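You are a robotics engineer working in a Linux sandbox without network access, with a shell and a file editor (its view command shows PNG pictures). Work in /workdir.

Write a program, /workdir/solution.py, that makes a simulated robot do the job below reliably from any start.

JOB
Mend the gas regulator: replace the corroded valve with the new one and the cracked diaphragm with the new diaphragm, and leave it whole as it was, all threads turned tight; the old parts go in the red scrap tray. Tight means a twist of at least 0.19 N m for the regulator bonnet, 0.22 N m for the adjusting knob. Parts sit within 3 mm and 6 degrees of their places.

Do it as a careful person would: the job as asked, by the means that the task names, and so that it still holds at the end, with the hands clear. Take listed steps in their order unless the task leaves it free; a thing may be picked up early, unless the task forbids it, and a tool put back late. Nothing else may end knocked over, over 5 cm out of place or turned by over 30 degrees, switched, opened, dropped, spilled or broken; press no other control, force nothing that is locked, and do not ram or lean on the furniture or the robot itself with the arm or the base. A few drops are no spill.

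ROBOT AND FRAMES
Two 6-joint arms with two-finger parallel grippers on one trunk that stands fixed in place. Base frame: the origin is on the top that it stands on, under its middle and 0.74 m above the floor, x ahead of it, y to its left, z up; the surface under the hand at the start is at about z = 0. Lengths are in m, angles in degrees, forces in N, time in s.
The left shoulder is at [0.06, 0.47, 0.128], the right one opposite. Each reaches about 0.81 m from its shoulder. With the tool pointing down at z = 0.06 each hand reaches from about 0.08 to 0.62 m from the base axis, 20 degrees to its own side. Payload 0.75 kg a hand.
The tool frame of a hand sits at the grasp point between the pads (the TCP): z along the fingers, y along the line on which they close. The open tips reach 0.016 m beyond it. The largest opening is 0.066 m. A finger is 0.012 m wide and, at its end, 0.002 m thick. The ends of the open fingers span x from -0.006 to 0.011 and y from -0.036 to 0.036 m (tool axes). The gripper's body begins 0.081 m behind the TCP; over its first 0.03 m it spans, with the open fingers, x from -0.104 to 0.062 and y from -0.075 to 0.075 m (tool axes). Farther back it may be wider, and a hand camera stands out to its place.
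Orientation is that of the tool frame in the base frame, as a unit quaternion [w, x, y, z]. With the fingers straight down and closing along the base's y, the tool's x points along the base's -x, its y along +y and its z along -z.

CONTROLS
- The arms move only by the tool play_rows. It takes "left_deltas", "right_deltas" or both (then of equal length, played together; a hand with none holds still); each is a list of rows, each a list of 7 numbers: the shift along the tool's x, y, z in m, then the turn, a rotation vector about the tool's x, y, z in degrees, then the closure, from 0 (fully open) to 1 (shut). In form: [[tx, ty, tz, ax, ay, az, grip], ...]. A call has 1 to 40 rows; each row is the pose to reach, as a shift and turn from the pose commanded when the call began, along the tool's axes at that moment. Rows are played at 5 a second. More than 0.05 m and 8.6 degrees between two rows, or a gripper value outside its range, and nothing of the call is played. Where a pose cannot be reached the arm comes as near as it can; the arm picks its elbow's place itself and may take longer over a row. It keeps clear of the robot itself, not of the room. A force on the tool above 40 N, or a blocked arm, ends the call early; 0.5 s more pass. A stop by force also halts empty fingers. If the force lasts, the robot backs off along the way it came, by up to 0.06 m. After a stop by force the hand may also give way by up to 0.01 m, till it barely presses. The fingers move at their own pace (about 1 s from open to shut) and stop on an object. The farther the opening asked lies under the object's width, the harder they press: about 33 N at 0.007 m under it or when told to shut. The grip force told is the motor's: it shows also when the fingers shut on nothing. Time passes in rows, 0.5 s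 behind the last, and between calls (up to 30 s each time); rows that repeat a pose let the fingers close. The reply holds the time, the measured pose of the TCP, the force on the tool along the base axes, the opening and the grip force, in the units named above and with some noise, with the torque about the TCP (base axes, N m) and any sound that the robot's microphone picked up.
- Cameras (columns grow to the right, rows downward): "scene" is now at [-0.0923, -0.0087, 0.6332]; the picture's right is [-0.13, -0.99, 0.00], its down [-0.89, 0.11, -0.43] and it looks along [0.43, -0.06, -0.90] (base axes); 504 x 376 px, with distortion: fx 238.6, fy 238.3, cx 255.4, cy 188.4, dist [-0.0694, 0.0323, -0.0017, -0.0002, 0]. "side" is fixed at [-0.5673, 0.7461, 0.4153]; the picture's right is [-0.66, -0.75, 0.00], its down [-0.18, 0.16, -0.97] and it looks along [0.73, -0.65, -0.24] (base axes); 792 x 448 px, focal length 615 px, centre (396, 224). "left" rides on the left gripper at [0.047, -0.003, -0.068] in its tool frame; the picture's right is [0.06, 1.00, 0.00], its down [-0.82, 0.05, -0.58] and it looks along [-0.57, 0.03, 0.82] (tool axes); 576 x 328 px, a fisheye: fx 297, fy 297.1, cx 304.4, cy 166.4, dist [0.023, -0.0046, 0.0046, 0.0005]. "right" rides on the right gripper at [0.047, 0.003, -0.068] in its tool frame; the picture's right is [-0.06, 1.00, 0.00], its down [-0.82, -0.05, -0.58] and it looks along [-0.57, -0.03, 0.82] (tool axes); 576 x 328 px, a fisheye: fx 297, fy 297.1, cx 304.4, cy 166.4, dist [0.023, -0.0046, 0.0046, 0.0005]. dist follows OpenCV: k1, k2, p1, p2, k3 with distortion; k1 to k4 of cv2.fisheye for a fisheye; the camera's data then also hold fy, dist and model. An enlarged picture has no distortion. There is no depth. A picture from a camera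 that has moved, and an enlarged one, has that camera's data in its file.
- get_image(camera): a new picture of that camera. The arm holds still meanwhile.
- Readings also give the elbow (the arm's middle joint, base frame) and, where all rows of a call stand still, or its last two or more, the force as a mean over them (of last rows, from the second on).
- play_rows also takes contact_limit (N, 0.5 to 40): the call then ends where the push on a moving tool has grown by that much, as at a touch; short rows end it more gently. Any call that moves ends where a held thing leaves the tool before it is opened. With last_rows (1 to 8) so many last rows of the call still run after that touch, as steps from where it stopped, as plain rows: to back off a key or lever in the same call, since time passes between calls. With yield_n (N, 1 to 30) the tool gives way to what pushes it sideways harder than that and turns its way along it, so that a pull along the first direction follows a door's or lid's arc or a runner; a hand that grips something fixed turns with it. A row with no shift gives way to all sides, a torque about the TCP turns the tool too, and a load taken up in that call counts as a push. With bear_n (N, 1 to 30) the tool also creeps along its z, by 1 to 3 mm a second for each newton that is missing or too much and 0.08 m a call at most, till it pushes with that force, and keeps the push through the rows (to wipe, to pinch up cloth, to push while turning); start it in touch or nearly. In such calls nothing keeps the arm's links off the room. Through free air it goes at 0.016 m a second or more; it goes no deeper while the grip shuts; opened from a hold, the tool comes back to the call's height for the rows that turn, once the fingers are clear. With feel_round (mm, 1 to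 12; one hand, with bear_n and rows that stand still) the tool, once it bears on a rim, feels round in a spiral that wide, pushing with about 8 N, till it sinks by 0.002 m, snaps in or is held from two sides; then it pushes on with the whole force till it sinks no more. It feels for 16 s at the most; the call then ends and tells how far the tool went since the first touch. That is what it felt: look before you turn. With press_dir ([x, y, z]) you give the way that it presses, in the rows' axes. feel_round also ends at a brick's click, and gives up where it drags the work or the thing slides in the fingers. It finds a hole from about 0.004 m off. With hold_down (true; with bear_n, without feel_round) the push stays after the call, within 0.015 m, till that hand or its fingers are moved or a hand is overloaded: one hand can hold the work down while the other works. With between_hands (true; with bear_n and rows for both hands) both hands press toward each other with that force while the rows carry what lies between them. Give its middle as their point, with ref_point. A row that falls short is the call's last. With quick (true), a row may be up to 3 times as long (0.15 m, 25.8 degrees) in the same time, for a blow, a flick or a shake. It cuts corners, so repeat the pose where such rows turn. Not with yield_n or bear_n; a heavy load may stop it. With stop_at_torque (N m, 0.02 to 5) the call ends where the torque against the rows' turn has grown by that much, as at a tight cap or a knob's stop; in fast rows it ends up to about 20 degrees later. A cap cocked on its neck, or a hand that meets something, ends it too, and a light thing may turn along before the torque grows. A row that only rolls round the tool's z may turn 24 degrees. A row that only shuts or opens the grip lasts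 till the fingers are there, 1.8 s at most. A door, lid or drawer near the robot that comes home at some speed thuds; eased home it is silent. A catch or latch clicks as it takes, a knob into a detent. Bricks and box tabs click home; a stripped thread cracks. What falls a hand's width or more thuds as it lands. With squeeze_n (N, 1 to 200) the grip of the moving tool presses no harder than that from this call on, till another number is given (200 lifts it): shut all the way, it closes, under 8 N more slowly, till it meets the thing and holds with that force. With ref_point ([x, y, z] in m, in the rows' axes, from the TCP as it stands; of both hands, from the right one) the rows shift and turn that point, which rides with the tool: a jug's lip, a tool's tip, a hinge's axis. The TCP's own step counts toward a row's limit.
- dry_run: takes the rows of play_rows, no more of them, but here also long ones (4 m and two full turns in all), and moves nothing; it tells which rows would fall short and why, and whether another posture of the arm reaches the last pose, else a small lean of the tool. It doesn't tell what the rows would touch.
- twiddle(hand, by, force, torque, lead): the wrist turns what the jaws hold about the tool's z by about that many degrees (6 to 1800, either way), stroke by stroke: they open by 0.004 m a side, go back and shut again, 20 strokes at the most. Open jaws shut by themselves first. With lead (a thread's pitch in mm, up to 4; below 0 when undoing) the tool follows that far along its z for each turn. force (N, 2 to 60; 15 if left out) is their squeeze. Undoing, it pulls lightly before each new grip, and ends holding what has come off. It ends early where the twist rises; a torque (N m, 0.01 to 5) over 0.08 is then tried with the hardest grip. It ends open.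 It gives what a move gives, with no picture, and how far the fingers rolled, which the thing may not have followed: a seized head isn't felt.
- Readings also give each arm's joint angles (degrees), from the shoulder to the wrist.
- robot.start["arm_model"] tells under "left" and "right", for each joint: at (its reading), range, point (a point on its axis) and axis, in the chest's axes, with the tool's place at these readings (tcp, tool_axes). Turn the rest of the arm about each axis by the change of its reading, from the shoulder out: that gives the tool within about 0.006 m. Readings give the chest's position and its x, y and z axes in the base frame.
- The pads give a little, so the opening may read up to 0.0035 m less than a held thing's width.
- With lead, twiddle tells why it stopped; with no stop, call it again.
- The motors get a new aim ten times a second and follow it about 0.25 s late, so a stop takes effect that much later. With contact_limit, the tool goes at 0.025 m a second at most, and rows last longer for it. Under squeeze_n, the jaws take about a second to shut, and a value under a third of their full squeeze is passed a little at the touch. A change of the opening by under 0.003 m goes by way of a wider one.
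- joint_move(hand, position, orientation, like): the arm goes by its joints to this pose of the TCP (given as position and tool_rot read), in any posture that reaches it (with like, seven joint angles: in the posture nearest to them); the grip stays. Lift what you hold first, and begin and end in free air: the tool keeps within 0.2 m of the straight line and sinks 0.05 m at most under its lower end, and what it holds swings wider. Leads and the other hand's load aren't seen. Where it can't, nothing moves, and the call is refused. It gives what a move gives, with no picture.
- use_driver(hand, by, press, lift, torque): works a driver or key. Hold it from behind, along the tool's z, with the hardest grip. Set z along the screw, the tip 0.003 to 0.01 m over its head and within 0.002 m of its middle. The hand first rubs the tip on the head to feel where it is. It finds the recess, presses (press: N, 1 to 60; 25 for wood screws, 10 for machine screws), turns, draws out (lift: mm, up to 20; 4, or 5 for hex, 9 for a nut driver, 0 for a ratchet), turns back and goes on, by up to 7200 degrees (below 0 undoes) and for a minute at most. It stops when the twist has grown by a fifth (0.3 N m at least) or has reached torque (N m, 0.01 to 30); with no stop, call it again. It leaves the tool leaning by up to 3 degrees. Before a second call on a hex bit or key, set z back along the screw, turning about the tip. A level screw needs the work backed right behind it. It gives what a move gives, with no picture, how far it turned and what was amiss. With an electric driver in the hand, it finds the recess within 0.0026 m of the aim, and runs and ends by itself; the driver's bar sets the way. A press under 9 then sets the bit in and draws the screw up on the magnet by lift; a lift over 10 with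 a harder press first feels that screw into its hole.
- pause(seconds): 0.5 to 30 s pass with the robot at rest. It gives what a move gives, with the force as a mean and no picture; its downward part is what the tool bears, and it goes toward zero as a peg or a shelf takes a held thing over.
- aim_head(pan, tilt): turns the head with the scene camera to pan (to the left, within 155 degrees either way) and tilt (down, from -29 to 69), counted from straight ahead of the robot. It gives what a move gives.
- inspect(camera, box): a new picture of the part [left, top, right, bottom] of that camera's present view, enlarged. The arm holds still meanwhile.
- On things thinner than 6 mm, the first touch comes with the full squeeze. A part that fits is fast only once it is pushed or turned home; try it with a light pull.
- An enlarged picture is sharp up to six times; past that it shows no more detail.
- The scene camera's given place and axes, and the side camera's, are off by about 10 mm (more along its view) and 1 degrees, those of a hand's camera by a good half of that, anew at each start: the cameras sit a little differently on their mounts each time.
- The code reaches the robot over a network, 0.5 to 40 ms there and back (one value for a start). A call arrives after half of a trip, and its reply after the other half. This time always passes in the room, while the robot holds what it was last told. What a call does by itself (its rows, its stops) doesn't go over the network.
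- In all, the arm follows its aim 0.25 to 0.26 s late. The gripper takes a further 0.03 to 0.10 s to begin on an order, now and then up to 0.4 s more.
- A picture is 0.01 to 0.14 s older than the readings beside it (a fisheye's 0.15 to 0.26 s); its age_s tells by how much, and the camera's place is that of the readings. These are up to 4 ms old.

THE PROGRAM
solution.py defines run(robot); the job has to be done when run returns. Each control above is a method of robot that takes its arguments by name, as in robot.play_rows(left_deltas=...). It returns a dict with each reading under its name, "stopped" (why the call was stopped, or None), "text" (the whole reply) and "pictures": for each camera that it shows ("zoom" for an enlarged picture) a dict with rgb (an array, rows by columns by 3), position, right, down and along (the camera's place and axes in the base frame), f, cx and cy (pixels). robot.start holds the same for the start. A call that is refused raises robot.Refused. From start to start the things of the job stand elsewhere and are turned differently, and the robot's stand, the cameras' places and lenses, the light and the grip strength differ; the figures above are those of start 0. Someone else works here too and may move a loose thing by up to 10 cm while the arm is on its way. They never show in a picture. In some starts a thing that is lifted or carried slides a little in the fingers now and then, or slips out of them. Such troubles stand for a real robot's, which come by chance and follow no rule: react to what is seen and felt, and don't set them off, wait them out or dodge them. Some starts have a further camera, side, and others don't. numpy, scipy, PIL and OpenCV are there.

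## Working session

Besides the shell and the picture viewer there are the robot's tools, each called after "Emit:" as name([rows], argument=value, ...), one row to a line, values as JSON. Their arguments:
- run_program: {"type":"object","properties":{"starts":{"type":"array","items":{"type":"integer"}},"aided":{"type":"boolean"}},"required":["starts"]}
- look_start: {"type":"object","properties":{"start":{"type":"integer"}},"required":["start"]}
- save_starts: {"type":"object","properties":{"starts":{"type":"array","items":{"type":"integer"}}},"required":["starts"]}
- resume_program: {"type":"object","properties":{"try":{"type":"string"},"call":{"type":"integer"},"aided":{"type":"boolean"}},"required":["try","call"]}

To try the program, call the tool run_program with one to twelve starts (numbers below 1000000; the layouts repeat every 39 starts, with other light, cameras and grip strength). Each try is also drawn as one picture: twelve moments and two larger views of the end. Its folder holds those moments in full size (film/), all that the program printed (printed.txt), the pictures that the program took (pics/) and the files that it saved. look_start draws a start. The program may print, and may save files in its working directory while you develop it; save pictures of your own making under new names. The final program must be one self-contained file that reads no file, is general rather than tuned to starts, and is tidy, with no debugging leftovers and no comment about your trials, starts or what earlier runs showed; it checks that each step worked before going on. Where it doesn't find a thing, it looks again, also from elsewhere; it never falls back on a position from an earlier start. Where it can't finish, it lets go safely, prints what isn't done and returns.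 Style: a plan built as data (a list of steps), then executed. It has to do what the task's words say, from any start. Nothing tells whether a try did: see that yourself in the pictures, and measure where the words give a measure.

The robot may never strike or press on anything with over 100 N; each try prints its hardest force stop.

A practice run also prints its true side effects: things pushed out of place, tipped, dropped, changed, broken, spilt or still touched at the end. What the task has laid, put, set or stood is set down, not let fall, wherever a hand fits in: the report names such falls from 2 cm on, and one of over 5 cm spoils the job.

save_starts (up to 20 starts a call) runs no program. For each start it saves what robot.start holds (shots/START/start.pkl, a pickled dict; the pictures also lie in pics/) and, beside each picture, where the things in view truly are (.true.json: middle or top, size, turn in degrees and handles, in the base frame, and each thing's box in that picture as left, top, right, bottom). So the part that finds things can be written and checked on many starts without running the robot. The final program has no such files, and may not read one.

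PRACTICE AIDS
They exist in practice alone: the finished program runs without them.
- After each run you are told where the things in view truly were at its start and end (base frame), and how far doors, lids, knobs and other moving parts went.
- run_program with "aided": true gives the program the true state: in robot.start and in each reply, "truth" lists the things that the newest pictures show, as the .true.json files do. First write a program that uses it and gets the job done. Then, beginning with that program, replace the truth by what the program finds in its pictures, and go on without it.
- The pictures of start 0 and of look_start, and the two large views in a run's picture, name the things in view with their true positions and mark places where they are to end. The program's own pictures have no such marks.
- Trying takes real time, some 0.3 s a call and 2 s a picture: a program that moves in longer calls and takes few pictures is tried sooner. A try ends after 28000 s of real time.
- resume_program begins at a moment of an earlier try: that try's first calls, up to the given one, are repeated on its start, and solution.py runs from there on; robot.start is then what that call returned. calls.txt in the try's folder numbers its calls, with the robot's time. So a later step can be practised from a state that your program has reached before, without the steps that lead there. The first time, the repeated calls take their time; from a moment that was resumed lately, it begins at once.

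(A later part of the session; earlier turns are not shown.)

Emit:
run_program(starts=[61,68,78,79,80,81,86,91,92,93,95,97], aided=true)

```text
start 61: the program ran to its end; ended at 1067 s after 735 calls; force stops 0; side effects: none; picture: runs/031_start61/film.png
truly, at the start (base frame, m): regulator body middle [0.204, -0.043, 0.036], turned -76.0 degrees; new valve middle [0.118, 0.162, 0.011], turned 75.0 degrees; new diaphragm middle [0.198, 0.267, 0.019], turned 12.0 degrees; regulator bonnet middle [0.197, -0.045, 0.093], turned -76.0 degrees; adjusting knob middle [0.197, -0.045, 0.133], turned -76.0 degrees; scrap tray top [0.342, -0.27, 0.004], turned -88.0 degrees; red scrap tray middle [0.342, -0.27, 0.014], turned -88.0 degrees; regulator leaflet middle [0.529, -0.1, 0.133], turned -91.0 degrees; service board middle [0.27, 0.231, 0.005], turned -84.0 degrees
truly, at the end (base frame, m): regulator body middle [0.204, -0.043, 0.036], turned -76.0 degrees; new valve middle [0.197, -0.045, 0.069], turned 74.0 degrees; new diaphragm middle [0.196, -0.045, 0.076], turned 110.0 degrees; regulator bonnet middle [0.197, -0.045, 0.093], turned 64.0 degrees; adjusting knob middle [0.197, -0.045, 0.133], turned 64.0 degrees; corroded valve middle [0.368, -0.291, 0.015], turned -109.0 degrees; cracked diaphragm middle [0.319, -0.241, 0.014], turned -104.0 degrees; scrap tray top [0.342, -0.27, 0.004], turned -88.0 degrees; red towel middle [0.277, 0.57, 0.02], its own corners [[0.238, 0.565, 0.001], [0.199, 0.5, 0.022], [0.226, 0.526, 0.032], [0.307, 0.693, 0.001]], 25% lying open; red scrap tray middle [0.342, -0.27, 0.014], turned -88.0 degrees; service board middle [0.27, 0.231, 0.005], turned -84.0 degrees; blue t-shirt middle [0.535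, 0.624, 0.044], its own corners (two of the hem, then the upper outer ends) [[0.526, 0.718, 0.005], [0.554, 0.613, 0.002], [0.406, 0.704, 0.012], [0.595, 0.693, 0.001]], the middle of its top edge [0.504, 0.513, 0.004], 12% lying open; bent rod middle [0.224, 0.732, 0.022], turned -88.0 degrees; regulator leaflet middle [0.529, -0.1, 0.133], turned -91.0 degrees

start 68: the program ran to its end; ended at 1162 s after 798 calls; force stops 0; side effects: none; picture: runs/031_start68/film.png
truly, at the start (base frame, m): regulator body middle [0.337, 0.008, 0.036], turned -87.0 degrees; new valve middle [0.269, 0.179, 0.02], turned 174.0 degrees; new diaphragm middle [0.148, 0.227, 0.01], turned 105.0 degrees; regulator bonnet middle [0.33, 0.007, 0.093], turned -87.0 degrees; adjusting knob middle [0.33, 0.007, 0.133], turned -87.0 degrees; scrap tray top [0.412, -0.227, 0.004], turned -97.0 degrees; red scrap tray middle [0.412, -0.227, 0.014], turned -97.0 degrees; service board middle [0.379, 0.286, 0.005], turned -86.0 degrees; regulator leaflet middle [0.635, -0.036, 0.133], turned -91.0 degrees
truly, at the end (base frame, m): regulator body middle [0.337, 0.008, 0.036], turned -87.0 degrees; new valve middle [0.33, 0.008, 0.069], turned 172.0 degrees; new diaphragm middle [0.329, 0.008, 0.076], turned 119.0 degrees; regulator bonnet middle [0.329, 0.007, 0.093], turned 175.0 degrees; adjusting knob middle [0.33, 0.007, 0.133], turned 175.0 degrees; corroded valve middle [0.434, -0.252, 0.015], turned -112.0 degrees; cracked diaphragm middle [0.394, -0.194, 0.014], turned -125.0 degrees; scrap tray top [0.412, -0.227, 0.004], turned -97.0 degrees; red towel middle [0.377, 0.57, 0.02], its own corners [[0.339, 0.565, 0.001], [0.299, 0.5, 0.022],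 [0.326, 0.526, 0.032], [0.407, 0.692, 0.001]], 25% lying open; service board middle [0.379, 0.286, 0.005], turned -86.0 degrees; red scrap tray middle [0.412, -0.227, 0.014], turned -97.0 degrees; bent rod middle [0.325, 0.732, 0.022], turned -88.0 degrees; blue t-shirt middle [0.636, 0.623, 0.044], its own corners (two of the hem, then the upper outer ends) [[0.626, 0.718, 0.005], [0.654, 0.613, 0.002], [0.506, 0.703, 0.012], [0.695, 0.693, 0.001]], the middle of its top edge [0.604, 0.513, 0.004], 12% lying open; clamp strap middle [0.203, 0.739, 0.016], turned 2.0 degrees
the regulator is not where it was; trying again

start 78: the program ran to its end; ended at 1057 s after 735 calls; force stops 0; side effects: none; picture: runs/031_start78/film.png
truly, at the start (base frame, m): regulator body middle [0.25, -0.026, 0.036], turned -94.0 degrees; new valve middle [0.059, 0.146, 0.011], turned 126.0 degrees; new diaphragm middle [0.302, 0.128, 0.01], turned 145.0 degrees; regulator bonnet middle [0.242, -0.026, 0.093], turned -94.0 degrees; adjusting knob middle [0.242, -0.026, 0.133], turned -94.0 degrees; scrap tray top [0.33, -0.28, 0.004], turned -83.0 degrees; red scrap tray middle [0.33, -0.28, 0.014], turned -83.0 degrees; regulator leaflet middle [0.532, 0.031, 0.133], turned -92.0 degrees; service board middle [0.254, 0.269, 0.005], turned -92.0 degrees
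truly, at the end (base frame, m): regulator body middle [0.25, -0.026, 0.036], turned -94.0 degrees; new valve middle [0.242, -0.026, 0.069], turned -87.0 degrees; new diaphragm middle [0.242, -0.026, 0.076], turned 123.0 degrees; regulator bonnet middle [0.242, -0.025, 0.093], turned 76.0 degrees; adjusting knob middle [0.242, -0.025, 0.133], turned 76.0 degrees; corroded valve middle [0.357, -0.299, 0.015], turned -118.0 degrees; cracked diaphragm middle [0.303, -0.253, 0.014], turned -113.0 degrees; scrap tray top [0.33, -0.28, 0.004], turned -83.0 degrees; red scrap tray middle [0.33, -0.28, 0.014], turned -83.0 degrees; red towel middle [0.277, 0.57, 0.02], its own corners [[0.239, 0.565, 0.001], [0.199, 0.5, 0.022], [0.226, 0.526, 0.032], [0.307, 0.692, 0.001]], 25% lying open; service board middle [0.254, 0.269, 0.005], turned -92.0 degrees; blue t-shirt middle [0.536, 0.623, 0.044], its own corners (two of the hem, then the upper outer ends) [[0.526, 0.718, 0.005], [0.554, 0.613, 0.002], [0.406, 0.703, 0.012], [0.595, 0.693, 0.001]], the middle of its top edge [0.504, 0.513, 0.004], 12% lying open; bent rod middle [0.225, 0.732, 0.022], turned -88.0 degrees

start 79: the program ran to its end; ended at 1054 s after 743 calls; force stops 0; side effects: none; picture: runs/031_start79/film.png
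truly, at the start (base frame, m): regulator body middle [0.249, 0.001, 0.036], turned -94.0 degrees; new valve middle [0.276, 0.214, 0.02], turned 150.0 degrees; new diaphragm middle [0.256, 0.281, 0.019], turned -62.0 degrees; regulator bonnet middle [0.242, 0.002, 0.093], turned -94.0 degrees; adjusting knob middle [0.242, 0.002, 0.133], turned -94.0 degrees; scrap tray top [0.257, -0.26, 0.004], turned -120.0 degrees; service board middle [0.265, 0.27, 0.005], turned -89.0 degrees; red scrap tray middle [0.257, -0.26, 0.014], turned -120.0 degrees; regulator leaflet middle [0.544, -0.012, 0.133], turned -88.0 degrees
truly, at the end (base frame, m): regulator body middle [0.249, 0.001, 0.036], turned -94.0 degrees; new valve middle [0.242, 0.002, 0.069], turned 136.0 degrees; new diaphragm middle [0.242, 0.002, 0.076], turned -82.0 degrees; regulator bonnet middle [0.242, 0.002, 0.093], turned 28.0 degrees; adjusting knob middle [0.242, 0.002, 0.133], turned 28.0 degrees; corroded valve middle [0.241, -0.289, 0.015], turned -121.0 degrees; cracked diaphragm middle [0.277, -0.224, 0.014], turned -101.0 degrees; scrap tray top [0.257, -0.26, 0.004], turned -120.0 degrees; red towel middle [0.277, 0.57, 0.02], its own corners [[0.239, 0.565, 0.001], [0.199, 0.5, 0.022], [0.226, 0.526, 0.032], [0.307, 0.692, 0.001]], 25% lying open; red scrap tray middle [0.257, -0.26, 0.014], turned -120.0 degrees; service board middle [0.265, 0.27, 0.005], turned -89.0 degrees; blue t-shirt middle [0.536, 0.623, 0.044], its own corners (two of the hem, then the upper outer ends) [[0.526, 0.718, 0.005], [0.554, 0.613, 0.002], [0.406, 0.703, 0.012], [0.595, 0.693, 0.001]], the middle of its top edge [0.504, 0.513, 0.004], 12% lying open; bent rod middle [0.225, 0.732, 0.022], turned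 -88.0 degrees

start 80: the program ran to its end; ended at 1098 s after 739 calls; force stops 0; side effects: none; picture: runs/031_start80/film.png
truly, at the start (base frame, m): regulator body middle [0.239, -0.013, 0.036], turned -70.0 degrees; new valve middle [0.147, 0.236, 0.02], turned 143.0 degrees; new diaphragm middle [0.329, 0.166, 0.019], turned 112.0 degrees; regulator bonnet middle [0.232, -0.016, 0.093], turned -70.0 degrees; adjusting knob middle [0.232, -0.016, 0.133], turned -70.0 degrees; scrap tray top [0.25, -0.303, 0.004], turned -75.0 degrees; red scrap tray middle [0.25, -0.303, 0.014], turned -75.0 degrees; regulator leaflet middle [0.543, -0.124, 0.133], turned -90.0 degrees; service board middle [0.276, 0.264, 0.005], turned -89.0 degrees
truly, at the end (base frame, m): regulator body middle [0.239, -0.013, 0.036], turned -70.0 degrees; new valve middle [0.232, -0.015, 0.069], turned 145.0 degrees; new diaphragm middle [0.232, -0.016, 0.076], turned 87.0 degrees; regulator bonnet middle [0.232, -0.016, 0.093], turned 88.0 degrees; adjusting knob middle [0.232, -0.016, 0.133], turned 88.0 degrees; corroded valve middle [0.285, -0.34, 0.015], turned -158.0 degrees; cracked diaphragm middle [0.263, -0.269, 0.014], turned -102.0 degrees; scrap tray top [0.25, -0.303, 0.004], turned -75.0 degrees; red towel middle [0.277, 0.57, 0.02], its own corners [[0.239, 0.565, 0.001], [0.199, 0.5, 0.022], [0.226, 0.526, 0.032], [0.307, 0.692, 0.001]], 25% lying open; red scrap tray middle [0.25, -0.303, 0.014], turned -75.0 degrees; service board middle [0.276, 0.264, 0.005], turned -89.0 degrees; blue t-shirt middle [0.536, 0.623, 0.044], its own corners (two of the hem, then the upper outer ends) [[0.526, 0.718, 0.005], [0.554, 0.613, 0.002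], [0.406, 0.703, 0.012], [0.595, 0.693, 0.001]], the middle of its top edge [0.504, 0.513, 0.004], 12% lying open; regulator leaflet middle [0.543, -0.124, 0.133], turned -90.0 degrees

start 81: the program ran to its end; ended at 1084 s after 741 calls; force stops 0; side effects: none; picture: runs/031_start81/film.png
truly, at the start (base frame, m): regulator body middle [0.173, -0.018, 0.036], turned -88.0 degrees; new valve middle [0.284, -0.079, 0.011], turned -74.0 degrees; new diaphragm middle [0.091, 0.22, 0.015], turned 102.0 degrees; regulator bonnet middle [0.166, -0.018, 0.093], turned -88.0 degrees; adjusting knob middle [0.166, -0.018, 0.133], turned -88.0 degrees; scrap tray top [0.28, -0.264, 0.004], turned -61.0 degrees; red scrap tray middle [0.28, -0.264, 0.014], turned -61.0 degrees; regulator leaflet middle [0.535, 0.065, 0.133], turned -94.0 degrees; service board middle [0.237, 0.25, 0.005], turned -88.0 degrees
truly, at the end (base frame, m): regulator body middle [0.173, -0.018, 0.036], turned -88.0 degrees; new valve middle [0.165, -0.018, 0.069], turned -51.0 degrees; new diaphragm middle [0.165, -0.019, 0.076], turned 130.0 degrees; regulator bonnet middle [0.165, -0.018, 0.093], turned 64.0 degrees; adjusting knob middle [0.165, -0.018, 0.133], turned 64.0 degrees; corroded valve middle [0.262, -0.285, 0.015], turned -121.0 degrees; cracked diaphragm middle [0.28, -0.217, 0.014], turned -124.0 degrees; scrap tray top [0.28, -0.264, 0.004], turned -61.0 degrees; red towel middle [0.277, 0.57, 0.02], its own corners [[0.239, 0.565, 0.001], [0.199, 0.5, 0.022], [0.226, 0.526, 0.032], [0.307, 0.692, 0.001]], 25% lying open; red scrap tray middle [0.28, -0.264, 0.014], turned -61.0 degrees; service board middle [0.237, 0.25, 0.005],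 turned -88.0 degrees; blue t-shirt middle [0.536, 0.623, 0.044], its own corners (two of the hem, then the upper outer ends) [[0.526, 0.718, 0.005], [0.554, 0.613, 0.002], [0.406, 0.703, 0.012], [0.595, 0.693, 0.001]], the middle of its top edge [0.504, 0.513, 0.004], 12% lying open; bent rod middle [0.225, 0.732, 0.022], turned -88.0 degrees; regulator leaflet middle [0.535, 0.065, 0.133], turned -94.0 degrees

start 86: the program ran to its end; ended at 1185 s after 788 calls; force stops 0; side effects: none; picture: runs/031_start86/film.png
truly, at the start (base frame, m): regulator body middle [0.306, -0.077, 0.036], turned -101.0 degrees; new valve middle [0.203, 0.12, 0.02], turned 21.0 degrees; new diaphragm middle [0.217, 0.305, 0.019], turned 127.0 degrees; regulator bonnet middle [0.298, -0.076, 0.093], turned -101.0 degrees; adjusting knob middle [0.298, -0.076, 0.133], turned -101.0 degrees; scrap tray top [0.368, -0.313, 0.004], turned -76.0 degrees; red scrap tray middle [0.368, -0.313, 0.014], turned -76.0 degrees; service board middle [0.326, 0.211, 0.005], turned -90.0 degrees; regulator leaflet middle [0.587, -0.067, 0.133], turned -93.0 degrees
truly, at the end (base frame, m): regulator body middle [0.306, -0.077, 0.036], turned -101.0 degrees; new valve middle [0.298, -0.076, 0.069], turned 23.0 degrees; new diaphragm middle [0.298, -0.076, 0.076], turned 3.0 degrees; regulator bonnet middle [0.298, -0.076, 0.093], turned 54.0 degrees; adjusting knob middle [0.298, -0.076, 0.133], turned 54.0 degrees; corroded valve middle [0.374, -0.344, 0.015], turned -133.0 degrees; cracked diaphragm middle [0.356, -0.274, 0.014], turned -142.0 degrees; scrap tray top [0.368, -0.313, 0.004], turned -76.0 degrees; red towel middle [0.327, 0.52, 0.02],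 its own corners [[0.289, 0.515, 0.001], [0.249, 0.45, 0.022], [0.276, 0.476, 0.032], [0.357, 0.642, 0.001]], 25% lying open; red scrap tray middle [0.368, -0.313, 0.014], turned -76.0 degrees; service board middle [0.326, 0.211, 0.005], turned -90.0 degrees; bent rod middle [0.275, 0.682, 0.022], turned -88.0 degrees; blue t-shirt middle [0.586, 0.573, 0.044], its own corners (two of the hem, then the upper outer ends) [[0.576, 0.668, 0.005], [0.604, 0.563, 0.002], [0.456, 0.653, 0.012], [0.645, 0.643, 0.001]], the middle of its top edge [0.554, 0.463, 0.004], 12% lying open; clamp strap middle [0.153, 0.689, 0.016], turned 2.0 degrees; bent rod middle [0.275, 0.764, 0.022], turned -92.0 degrees; rod board middle [0.201, 0.764, 0.01], turned -90.0 degrees
the button is not where it was; trying again

start 91: the program ran to its end; ended at 1351 s after 930 calls; force stops 0; side effects: none; picture: runs/031_start91/film.png
truly, at the start (base frame, m): regulator body middle [0.342, -0.082, 0.036], turned -108.0 degrees; new valve middle [0.202, -0.102, 0.011], turned -38.0 degrees; new diaphragm middle [0.304, 0.08, 0.015], turned 177.0 degrees; regulator bonnet middle [0.334, -0.08, 0.093], turned -108.0 degrees; adjusting knob middle [0.334, -0.08, 0.133], turned -108.0 degrees; scrap tray top [0.343, -0.336, 0.004], turned -107.0 degrees; red scrap tray middle [0.343, -0.336, 0.014], turned -107.0 degrees; service board middle [0.284, 0.199, 0.005], turned -96.0 degrees; regulator leaflet middle [0.574, -0.117, 0.133], turned -94.0 degrees
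truly, at the end (base frame, m): regulator body middle [0.341, -0.082, 0.036], turned -108.0 degrees; new valve middle [0.334, -0.08, 0.069], turned -59.0 degrees; new diaphragm middle [0.334, -0.08, 0.076], turned 169.0 degrees; regulator bonnet middle [0.334, -0.08, 0.093], turned 59.0 degrees; adjusting knob middle [0.334, -0.08, 0.133], turned 59.0 degrees; corroded valve middle [0.361, -0.363, 0.015], turned -156.0 degrees; cracked diaphragm middle [0.332, -0.302, 0.014], turned -137.0 degrees; scrap tray top [0.343, -0.336, 0.004], turned -107.0 degrees; red towel middle [0.327, 0.52, 0.02], its own corners [[0.289, 0.515, 0.001], [0.249, 0.45, 0.022], [0.276, 0.476, 0.032], [0.357, 0.642, 0.001]], 25% lying open; red scrap tray middle [0.343, -0.336, 0.014], turned -107.0 degrees; service board middle [0.284, 0.199, 0.005], turned -96.0 degrees; blue t-shirt middle [0.586, 0.573, 0.044], its own corners (two of the hem, then the upper outer ends) [[0.576, 0.668, 0.005], [0.604, 0.563, 0.002], [0.456, 0.653, 0.012], [0.645, 0.643, 0.001]], the middle of its top edge [0.554, 0.463, 0.004], 12% lying open; regulator leaflet middle [0.574, -0.117, 0.133], turned -94.0 degrees
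the ring is not where it was; trying again
the right arm stopped: stopped in row 7 (right hand): the held thing left the tool; the commanded pose is now the measured one; trying again

start 92: the program ran to its end; ended at 1146 s after 796 calls; force stops 0; side effects: none; picture: runs/031_start92/film.png
truly, at the start (base frame, m): regulator body middle [0.296, -0.051, 0.036], turned -87.0 degrees; new valve middle [0.351, 0.213, 0.02], turned 146.0 degrees; new diaphragm middle [0.128, 0.231, 0.01], turned 45.0 degrees; regulator bonnet middle [0.289, -0.051, 0.093], turned -87.0 degrees; adjusting knob middle [0.289, -0.051, 0.133], turned -87.0 degrees; scrap tray top [0.437, -0.266, 0.004], turned -65.0 degrees; service board middle [0.388, 0.209, 0.005], turned -87.0 degrees; red scrap tray middle [0.437, -0.266, 0.014], turned -65.0 degrees; regulator leaflet middle [0.638, -0.001, 0.133], turned -90.0 degrees
truly, at the end (base frame, m): regulator body middle [0.297, -0.051, 0.036], turned -87.0 degrees; new valve middle [0.289, -0.051, 0.069], turned 120.0 degrees; new diaphragm middle [0.29, -0.051, 0.076], turned -62.0 degrees; regulator bonnet middle [0.289, -0.051, 0.093], turned 73.0 degrees; adjusting knob middle [0.289, -0.051, 0.133], turned 73.0 degrees; corroded valve middle [0.45, -0.296, 0.015], turned -120.0 degrees; cracked diaphragm middle [0.4, -0.239, 0.014], turned -104.0 degrees; scrap tray top [0.437, -0.266, 0.004], turned -65.0 degrees; red towel middle [0.377, 0.57, 0.02], its own corners [[0.338, 0.565, 0.001], [0.299, 0.5, 0.022], [0.326, 0.526, 0.032], [0.407, 0.693, 0.001]], 25% lying open; red scrap tray middle [0.437, -0.266, 0.014], turned -65.0 degrees; service board middle [0.388, 0.209, 0.005], turned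 -87.0 degrees; bent rod middle [0.324, 0.732, 0.022], turned -88.0 degrees; clamp strap middle [0.203, 0.739, 0.016], turned 2.0 degrees; blue t-shirt middle [0.635, 0.624, 0.044], its own corners (two of the hem, then the upper outer ends) [[0.626, 0.718, 0.005], [0.654, 0.613, 0.002], [0.506, 0.704, 0.012], [0.695, 0.693, 0.001]], the middle of its top edge [0.604, 0.513, 0.004], 12% lying open
the right arm stopped: stopped in row 2 (right hand): the held thing left the tool; the commanded pose is now the measured one; trying again

start 93: the program ran to its end; ended at 1219 s after 842 calls; force stops 0; side effects: none; picture: runs/031_start93/film.png
truly, at the start (base frame, m): regulator body middle [0.41, -0.025, 0.036], turned -57.0 degrees; new valve middle [0.192, -0.013, 0.011], turned 149.0 degrees; new diaphragm middle [0.133, 0.21, 0.01], turned -159.0 degrees; regulator bonnet middle [0.404, -0.029, 0.093], turned -57.0 degrees; adjusting knob middle [0.404, -0.029, 0.133], turned -57.0 degrees; scrap tray top [0.447, -0.263, 0.004], turned -84.0 degrees; service board middle [0.373, 0.224, 0.005], turned -87.0 degrees; red scrap tray middle [0.447, -0.263, 0.014], turned -84.0 degrees; regulator leaflet middle [0.651, 0.06, 0.133], turned -90.0 degrees
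truly, at the end (base frame, m): regulator body middle [0.41, -0.025, 0.036], turned -57.0 degrees; new valve middle [0.404, -0.029, 0.069], turned 132.0 degrees; new diaphragm middle [0.404, -0.029, 0.076], turned -177.0 degrees; regulator bonnet middle [0.404, -0.029, 0.093], turned 129.0 degrees; adjusting knob middle [0.404, -0.029, 0.133], turned 129.0 degrees; corroded valve middle [0.473, -0.283, 0.015], turned -102.0 degrees; cracked diaphragm middle [0.422, -0.235, 0.014], turned -82.0 degrees; scrap tray top [0.447, -0.263, 0.004], turned -84.0 degrees; red towel middle [0.377, 0.57, 0.02], its own corners [[0.338, 0.565, 0.001], [0.299, 0.5, 0.022], [0.326, 0.526, 0.032], [0.407, 0.693, 0.001]], 25% lying open; red scrap tray middle [0.447, -0.263, 0.014], turned -84.0 degrees; service board middle [0.373, 0.224, 0.005], turned -87.0 degrees; bent rod middle [0.324, 0.732, 0.022], turned -88.0 degrees; clamp strap middle [0.203, 0.739, 0.016], turned 2.0 degrees; blue t-shirt middle [0.635, 0.624, 0.044], its own corners (two of the hem, then the upper outer ends) [[0.626, 0.718, 0.005], [0.654, 0.613, 0.002], [0.506, 0.704, 0.012], [0.695, 0.693, 0.001]], the middle of its top edge [0.604, 0.513, 0.004], 12% lying open; wing nut middle [0.126, 0.739, 0.019], turned -50.0 degrees
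the new diaphragm does not go into its seat; trying again
the spring is not where it was; trying again

start 95: the program ran to its end; ended at 1088 s after 749 calls; force stops 0; side effects: none; picture: runs/031_start95/film.png
truly, at the start (base frame, m): regulator body middle [0.247, -0.018, 0.036], turned -146.0 degrees; new valve middle [0.086, 0.251, 0.011], turned 104.0 degrees; new diaphragm middle [0.175, 0.278, 0.019], turned 68.0 degrees; regulator bonnet middle [0.243, -0.012, 0.093], turned -146.0 degrees; adjusting knob middle [0.243, -0.012, 0.133], turned -146.0 degrees; scrap tray top [0.25, -0.293, 0.004], turned -67.0 degrees; red scrap tray middle [0.25, -0.293, 0.014], turned -67.0 degrees; service board middle [0.243, 0.229, 0.005], turned -91.0 degrees; regulator leaflet middle [0.539, 0.0, 0.133], turned -92.0 degrees
truly, at the end (base frame, m): regulator body middle [0.247, -0.018, 0.036], turned -146.0 degrees; new valve middle [0.243, -0.012, 0.069], turned -162.0 degrees; new diaphragm middle [0.243, -0.012, 0.076], turned 144.0 degrees; regulator bonnet middle [0.243, -0.012, 0.093], turned 6.0 degrees; adjusting knob middle [0.243, -0.012, 0.133], turned 6.0 degrees; corroded valve middle [0.292, -0.324, 0.015], turned 134.0 degrees; cracked diaphragm middle [0.258, -0.257, 0.014], turned -170.0 degrees; scrap tray top [0.25, -0.293, 0.004], turned -67.0 degrees; red towel middle [0.277, 0.57, 0.02], its own corners [[0.238, 0.565, 0.001], [0.199, 0.5, 0.022], [0.226, 0.526, 0.032], [0.307, 0.693, 0.001]], 25% lying open; red scrap tray middle [0.25, -0.293, 0.014], turned -67.0 degrees; service board middle [0.243, 0.229, 0.005], turned -91.0 degrees; blue t-shirt middle [0.535, 0.624, 0.044], its own corners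 (two of the hem, then the upper outer ends) [[0.526, 0.718, 0.005], [0.554, 0.613, 0.002], [0.406, 0.704, 0.012], [0.595, 0.693, 0.001]], the middle of its top edge [0.504, 0.513, 0.004], 12% lying open; bent rod middle [0.224, 0.732, 0.022], turned -88.0 degrees
the right arm stopped: stopped in row 8 (right hand): the held thing left the tool; the commanded pose is now the measured one; trying again

start 97: the program ran to its end; ended at 1137 s after 762 calls; force stops 0; side effects: none; picture: runs/031_start97/film.png
truly, at the start (base frame, m): regulator body middle [0.216, 0.009, 0.036], turned -84.0 degrees; new valve middle [0.218, 0.321, 0.011], turned 41.0 degrees; new diaphragm middle [0.413, -0.021, 0.01], turned 59.0 degrees; regulator bonnet middle [0.209, 0.008, 0.093], turned -84.0 degrees; adjusting knob middle [0.209, 0.008, 0.133], turned -84.0 degrees; scrap tray top [0.386, -0.225, 0.004], turned -126.0 degrees; red scrap tray middle [0.386, -0.225, 0.014], turned -126.0 degrees; service board middle [0.369, 0.272, 0.005], turned -84.0 degrees; regulator leaflet middle [0.648, -0.037, 0.133], turned -91.0 degrees
truly, at the end (base frame, m): regulator body middle [0.216, 0.008, 0.036], turned -84.0 degrees; new valve middle [0.208, 0.007, 0.069], turned 26.0 degrees; new diaphragm middle [0.209, 0.007, 0.076], turned 86.0 degrees; regulator bonnet middle [0.209, 0.008, 0.093], turned 110.0 degrees; adjusting knob middle [0.209, 0.008, 0.133], turned 110.0 degrees; corroded valve middle [0.359, -0.26, 0.015], turned -92.0 degrees; cracked diaphragm middle [0.384, -0.187, 0.014], turned -163.0 degrees; scrap tray top [0.386, -0.225, 0.004], turned -126.0 degrees; red towel middle [0.377, 0.57, 0.02], its own corners [[0.338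, 0.565, 0.001], [0.299, 0.5, 0.022], [0.326, 0.526, 0.032], [0.407, 0.693, 0.001]], 25% lying open; service board middle [0.369, 0.272, 0.005], turned -84.0 degrees; red scrap tray middle [0.386, -0.225, 0.014], turned -126.0 degrees; bent rod middle [0.324, 0.732, 0.022], turned -88.0 degrees; clamp strap middle [0.203, 0.739, 0.016], turned 2.0 degrees; blue t-shirt middle [0.635, 0.624, 0.044], its own corners (two of the hem, then the upper outer ends) [[0.626, 0.718, 0.005], [0.654, 0.613, 0.002], [0.506, 0.704, 0.012], [0.695, 0.693, 0.001]], the middle of its top edge [0.604, 0.513, 0.004], 12% lying open; wing nut middle [0.126, 0.739, 0.019], turned -50.0 degrees
the button is not where it was; trying again
```

```bash
cd /workdir && ls && wc -l src/*
```

```text
__pycache__
ba2.py
ba_feat.py
ba_fit.py
dev.py
ed.py
exp.py
faults.py
final_v1.py
kin.py
lg
lib0.py
lost.py
mk.py
mk.sh
mont.py
mv.py
off.py
pics
plot.py
pr.sh
rect.py
rp.py
runs
shots
solution.py
src
src_ctx4
src_v1
st.py
start0
t1.py
t10.py
t11.py
t12.py
t13.py
t14.py
t15.py
t16.py
t17.py
t18.py
t19.py
t2.py
t20.py
t21.py
t22.py
t23.py
t24.py
t25.py
t26.py
t27.py
t28.py
t29.py
t3.py
t30.py
t31.py
t32.py
t33.py
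t34.py
t35.py
t36.py
t37.py
t38.py
t39.py
t4.py
t40.py
t5.py
t6.py
t7.py
t8.py
t9.py
tmp.py
twist.py
v.py
view.py
x1.py
  132 src/a_base.py
  270 src/b_arm.py
  120 src/c_shapes.py
  190 src/d_sight.py
   98 src/e_calibration.py
   92 src/f_things.py
   91 src/g_bench.py
  168 src/h_eyes.py
  207 src/i_planner.py
  419 src/j_work.py
   39 src/k_plan.py
 1826 total
```

```bash
cd /workdir && for s in 68 86 91 93 97; do echo "=== $s"; grep -B4 -A2 MISHAP runs/031_start$s/log.txt | cut -c1-220; done
```

```text
=== 68
[565]     creep True miss [-0.  -0.7  0.3]
[566]    see bonnet n1 0.50 [185.    8.1  52. ] tilt 0.3@-126 inhand [-4.9 -0.3 65.7] slant 10.2 TRUE [0.195, 0.007, 0.088] t0
[567]       l n16 at [321.   17.1 195. ] err [2.1 2.3 5.5] q5 149 F [ 3.3 -6.5 -0.1] Tz 0.03 w 44.3
[568]    fit regulator 0.21 [319.2   8.5   0.4] yaw -87.5
[568]   MISHAP the regulator is not where it was
[569]      open 0 -> 44.3 at [321.2  16.8 195. ] Tz 0.00
[570]       l n29 at [328.6 418.5 251.2] err [-1.4 -1.5  1.2] q5 1 F [ 3.6 -1.4 -0.3] Tz 0.07 w 44.3
=== 86
[452]   grasp button right [ 427.5 -137.6   25.4] yaw 44 lean 0 rise 18 w 32 cpu 1.2
[453]       r n13 at [ 428.7 -138.3   48.6] err [ 1.2 -0.7  5.6] q5 -2 F [ 0.2 -0.4  0.8] Tz 0.01 w 45.2
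[454]    see button n1 0.00 [ 428.4 -122.7   -0.3] tilt 1.9@155 
[454]    see button n58 0.09 [ 467.4 -132.7   15.7] tilt 89.2@-165 
[454]   MISHAP the button is not where it was
[455]      open 45 -> 45.2 at [ 428.5 -138.6   47.9] Tz 0.05
[456]      open 66 -> 66.0 at [ 428.4 -138.5   47.9] Tz 0.04
=== 91
[387]      open 58 -> 58.5 at [334.2 -74.3 107.8] Tz 0.01
[388]       r n17 at [125.1 -89.9  43. ] err [0.7 2.7 3.2] q5 -21 F [0.2 1.9 2. ] Tz 0.02 w 58.5
[389]    see ring n1 0.00 [124.  -86.3   0.4] tilt 1.6@-59  TRUE [0.172, -0.071, 0.006] t0
[389]    see ring n33 0.00 [126.1 -71.8   5.2] tilt 12.2@-0  TRUE [0.172, -0.071, 0.006] t0
[389]   MISHAP the ring is not where it was
[390]      open 58 -> 58.5 at [124.7 -90.2  42.6] Tz 0.00
[391]       r n23 at [ 329.5 -418.4  248.9] err [-0.5  1.6 -1.1] q5 2 F [4.  0.6 0.9] Tz 0.04 w 58.5
--
[555]       r nudge at [218.5 -17.6 121.1] err [-0.2 -0.1  1. ] tilt 0.3 F [-0.7 -1.3 -3.7] w 44.0
[555]     creep True miss [-0.2 -0.1  1.7]
[556]    see bonnet n1 0.51 [216.1 -20.2  54.3] tilt 0.4@-87 inhand [ 2.9  0.3 66.9] slant 0.9 TRUE [0.217, -0.02, 0.089] t0
[557]   REPLY stopped in row 7 (right hand): the held thing left the tool; the commanded pose is now the measured one stopped in row 7 (right hand): the held thing left the tool; the commanded pose is now the measured on
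[557]   MISHAP the right arm stopped: stopped in row 7 (right hand): the held thing left the tool; the commanded pose is now the measured one
[558]      open 0 -> 0.0 at [221.2 -17.5 212.2] Tz 0.01
[559]      open 30 -> 29.9 at [220.9 -16.3 211.5] Tz -0.04
=== 93
[423]       l nudge at [399.9 -26.6 114.8] err [ 0.9 -0.7  2.4] tilt 0.7 F [-2.8  3.3 -2. ] w 20.9
[424]       l nudge at [398.1 -26.3 114.9] err [-0.9 -0.4  0.2] tilt 1.1 F [-2.1  2.6 -0.6] w 20.9
[425]       l nudge at [399.2 -26.3 115. ] err [ 0.2 -0.4  0.1] tilt 0.9 F [-1.9  1.5  0.4] w 20.9
[425]     creep True miss [ 0.2 -0.4  2.6]
[425]   MISHAP the new diaphragm does not go into its seat
[426]      open 0 -> 20.9 at [399.4 -26.3 115. ] Tz 0.00
[427]       l n13 at [395.9 -27.2 113.2] err [-2.1 -0.2  0.2] q5 45 F [ 3.4 -5.5  1.1] Tz -0.04 w 20.9
--
[491]      open 44 -> 43.8 at [400.5 -28.9 104.2] Tz 0.05
[492]       r n19 at [ 245.6 -183.    68.9] err [0.4 1.6 2. ] q5 -2 F [0.4 0.4 1.9] Tz 0.03 w 43.8
[493]    see spring n1 0.01 [ 258.8 -182.     0.6] tilt 0.6@-0  TRUE [0.308, -0.151, 0.019] t0
[493]    see spring n33 0.15 [ 292.9 -174.5    4.5] tilt 14.7@-179  TRUE [0.308, -0.151, 0.019] t0
[493]   MISHAP the spring is not where it was
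[494]      open 44 -> 43.8 at [ 245.9 -184.1   68.6] Tz -0.03
[495]      open 66 -> 65.8 at [ 245.7 -184.5   68.6] Tz 0.05
=== 97
[472]   grasp button left [139.9 141.8  25.9] yaw -73 lean 0 rise 18 w 32 cpu 1.4
[473]       l n15 at [140.8 142.   45.9] err [0.9 0.2 2.4] q5 6 F [ 0.1 -1.2  1.7] Tz 0.00 w 45.4
[474]    see button n1 0.00 [133.3 132.1   0.7] tilt 0.7@133 
[474]    see button n58 0.10 [164.6 142.3  17.6] tilt 93.1@179 
[474]   MISHAP the button is not where it was
[475]      open 45 -> 45.4 at [140.5 142.6  45.5] Tz 0.02
[476]      open 66 -> 66.0 at [140.4 142.5  45.5] Tz 0.03
```

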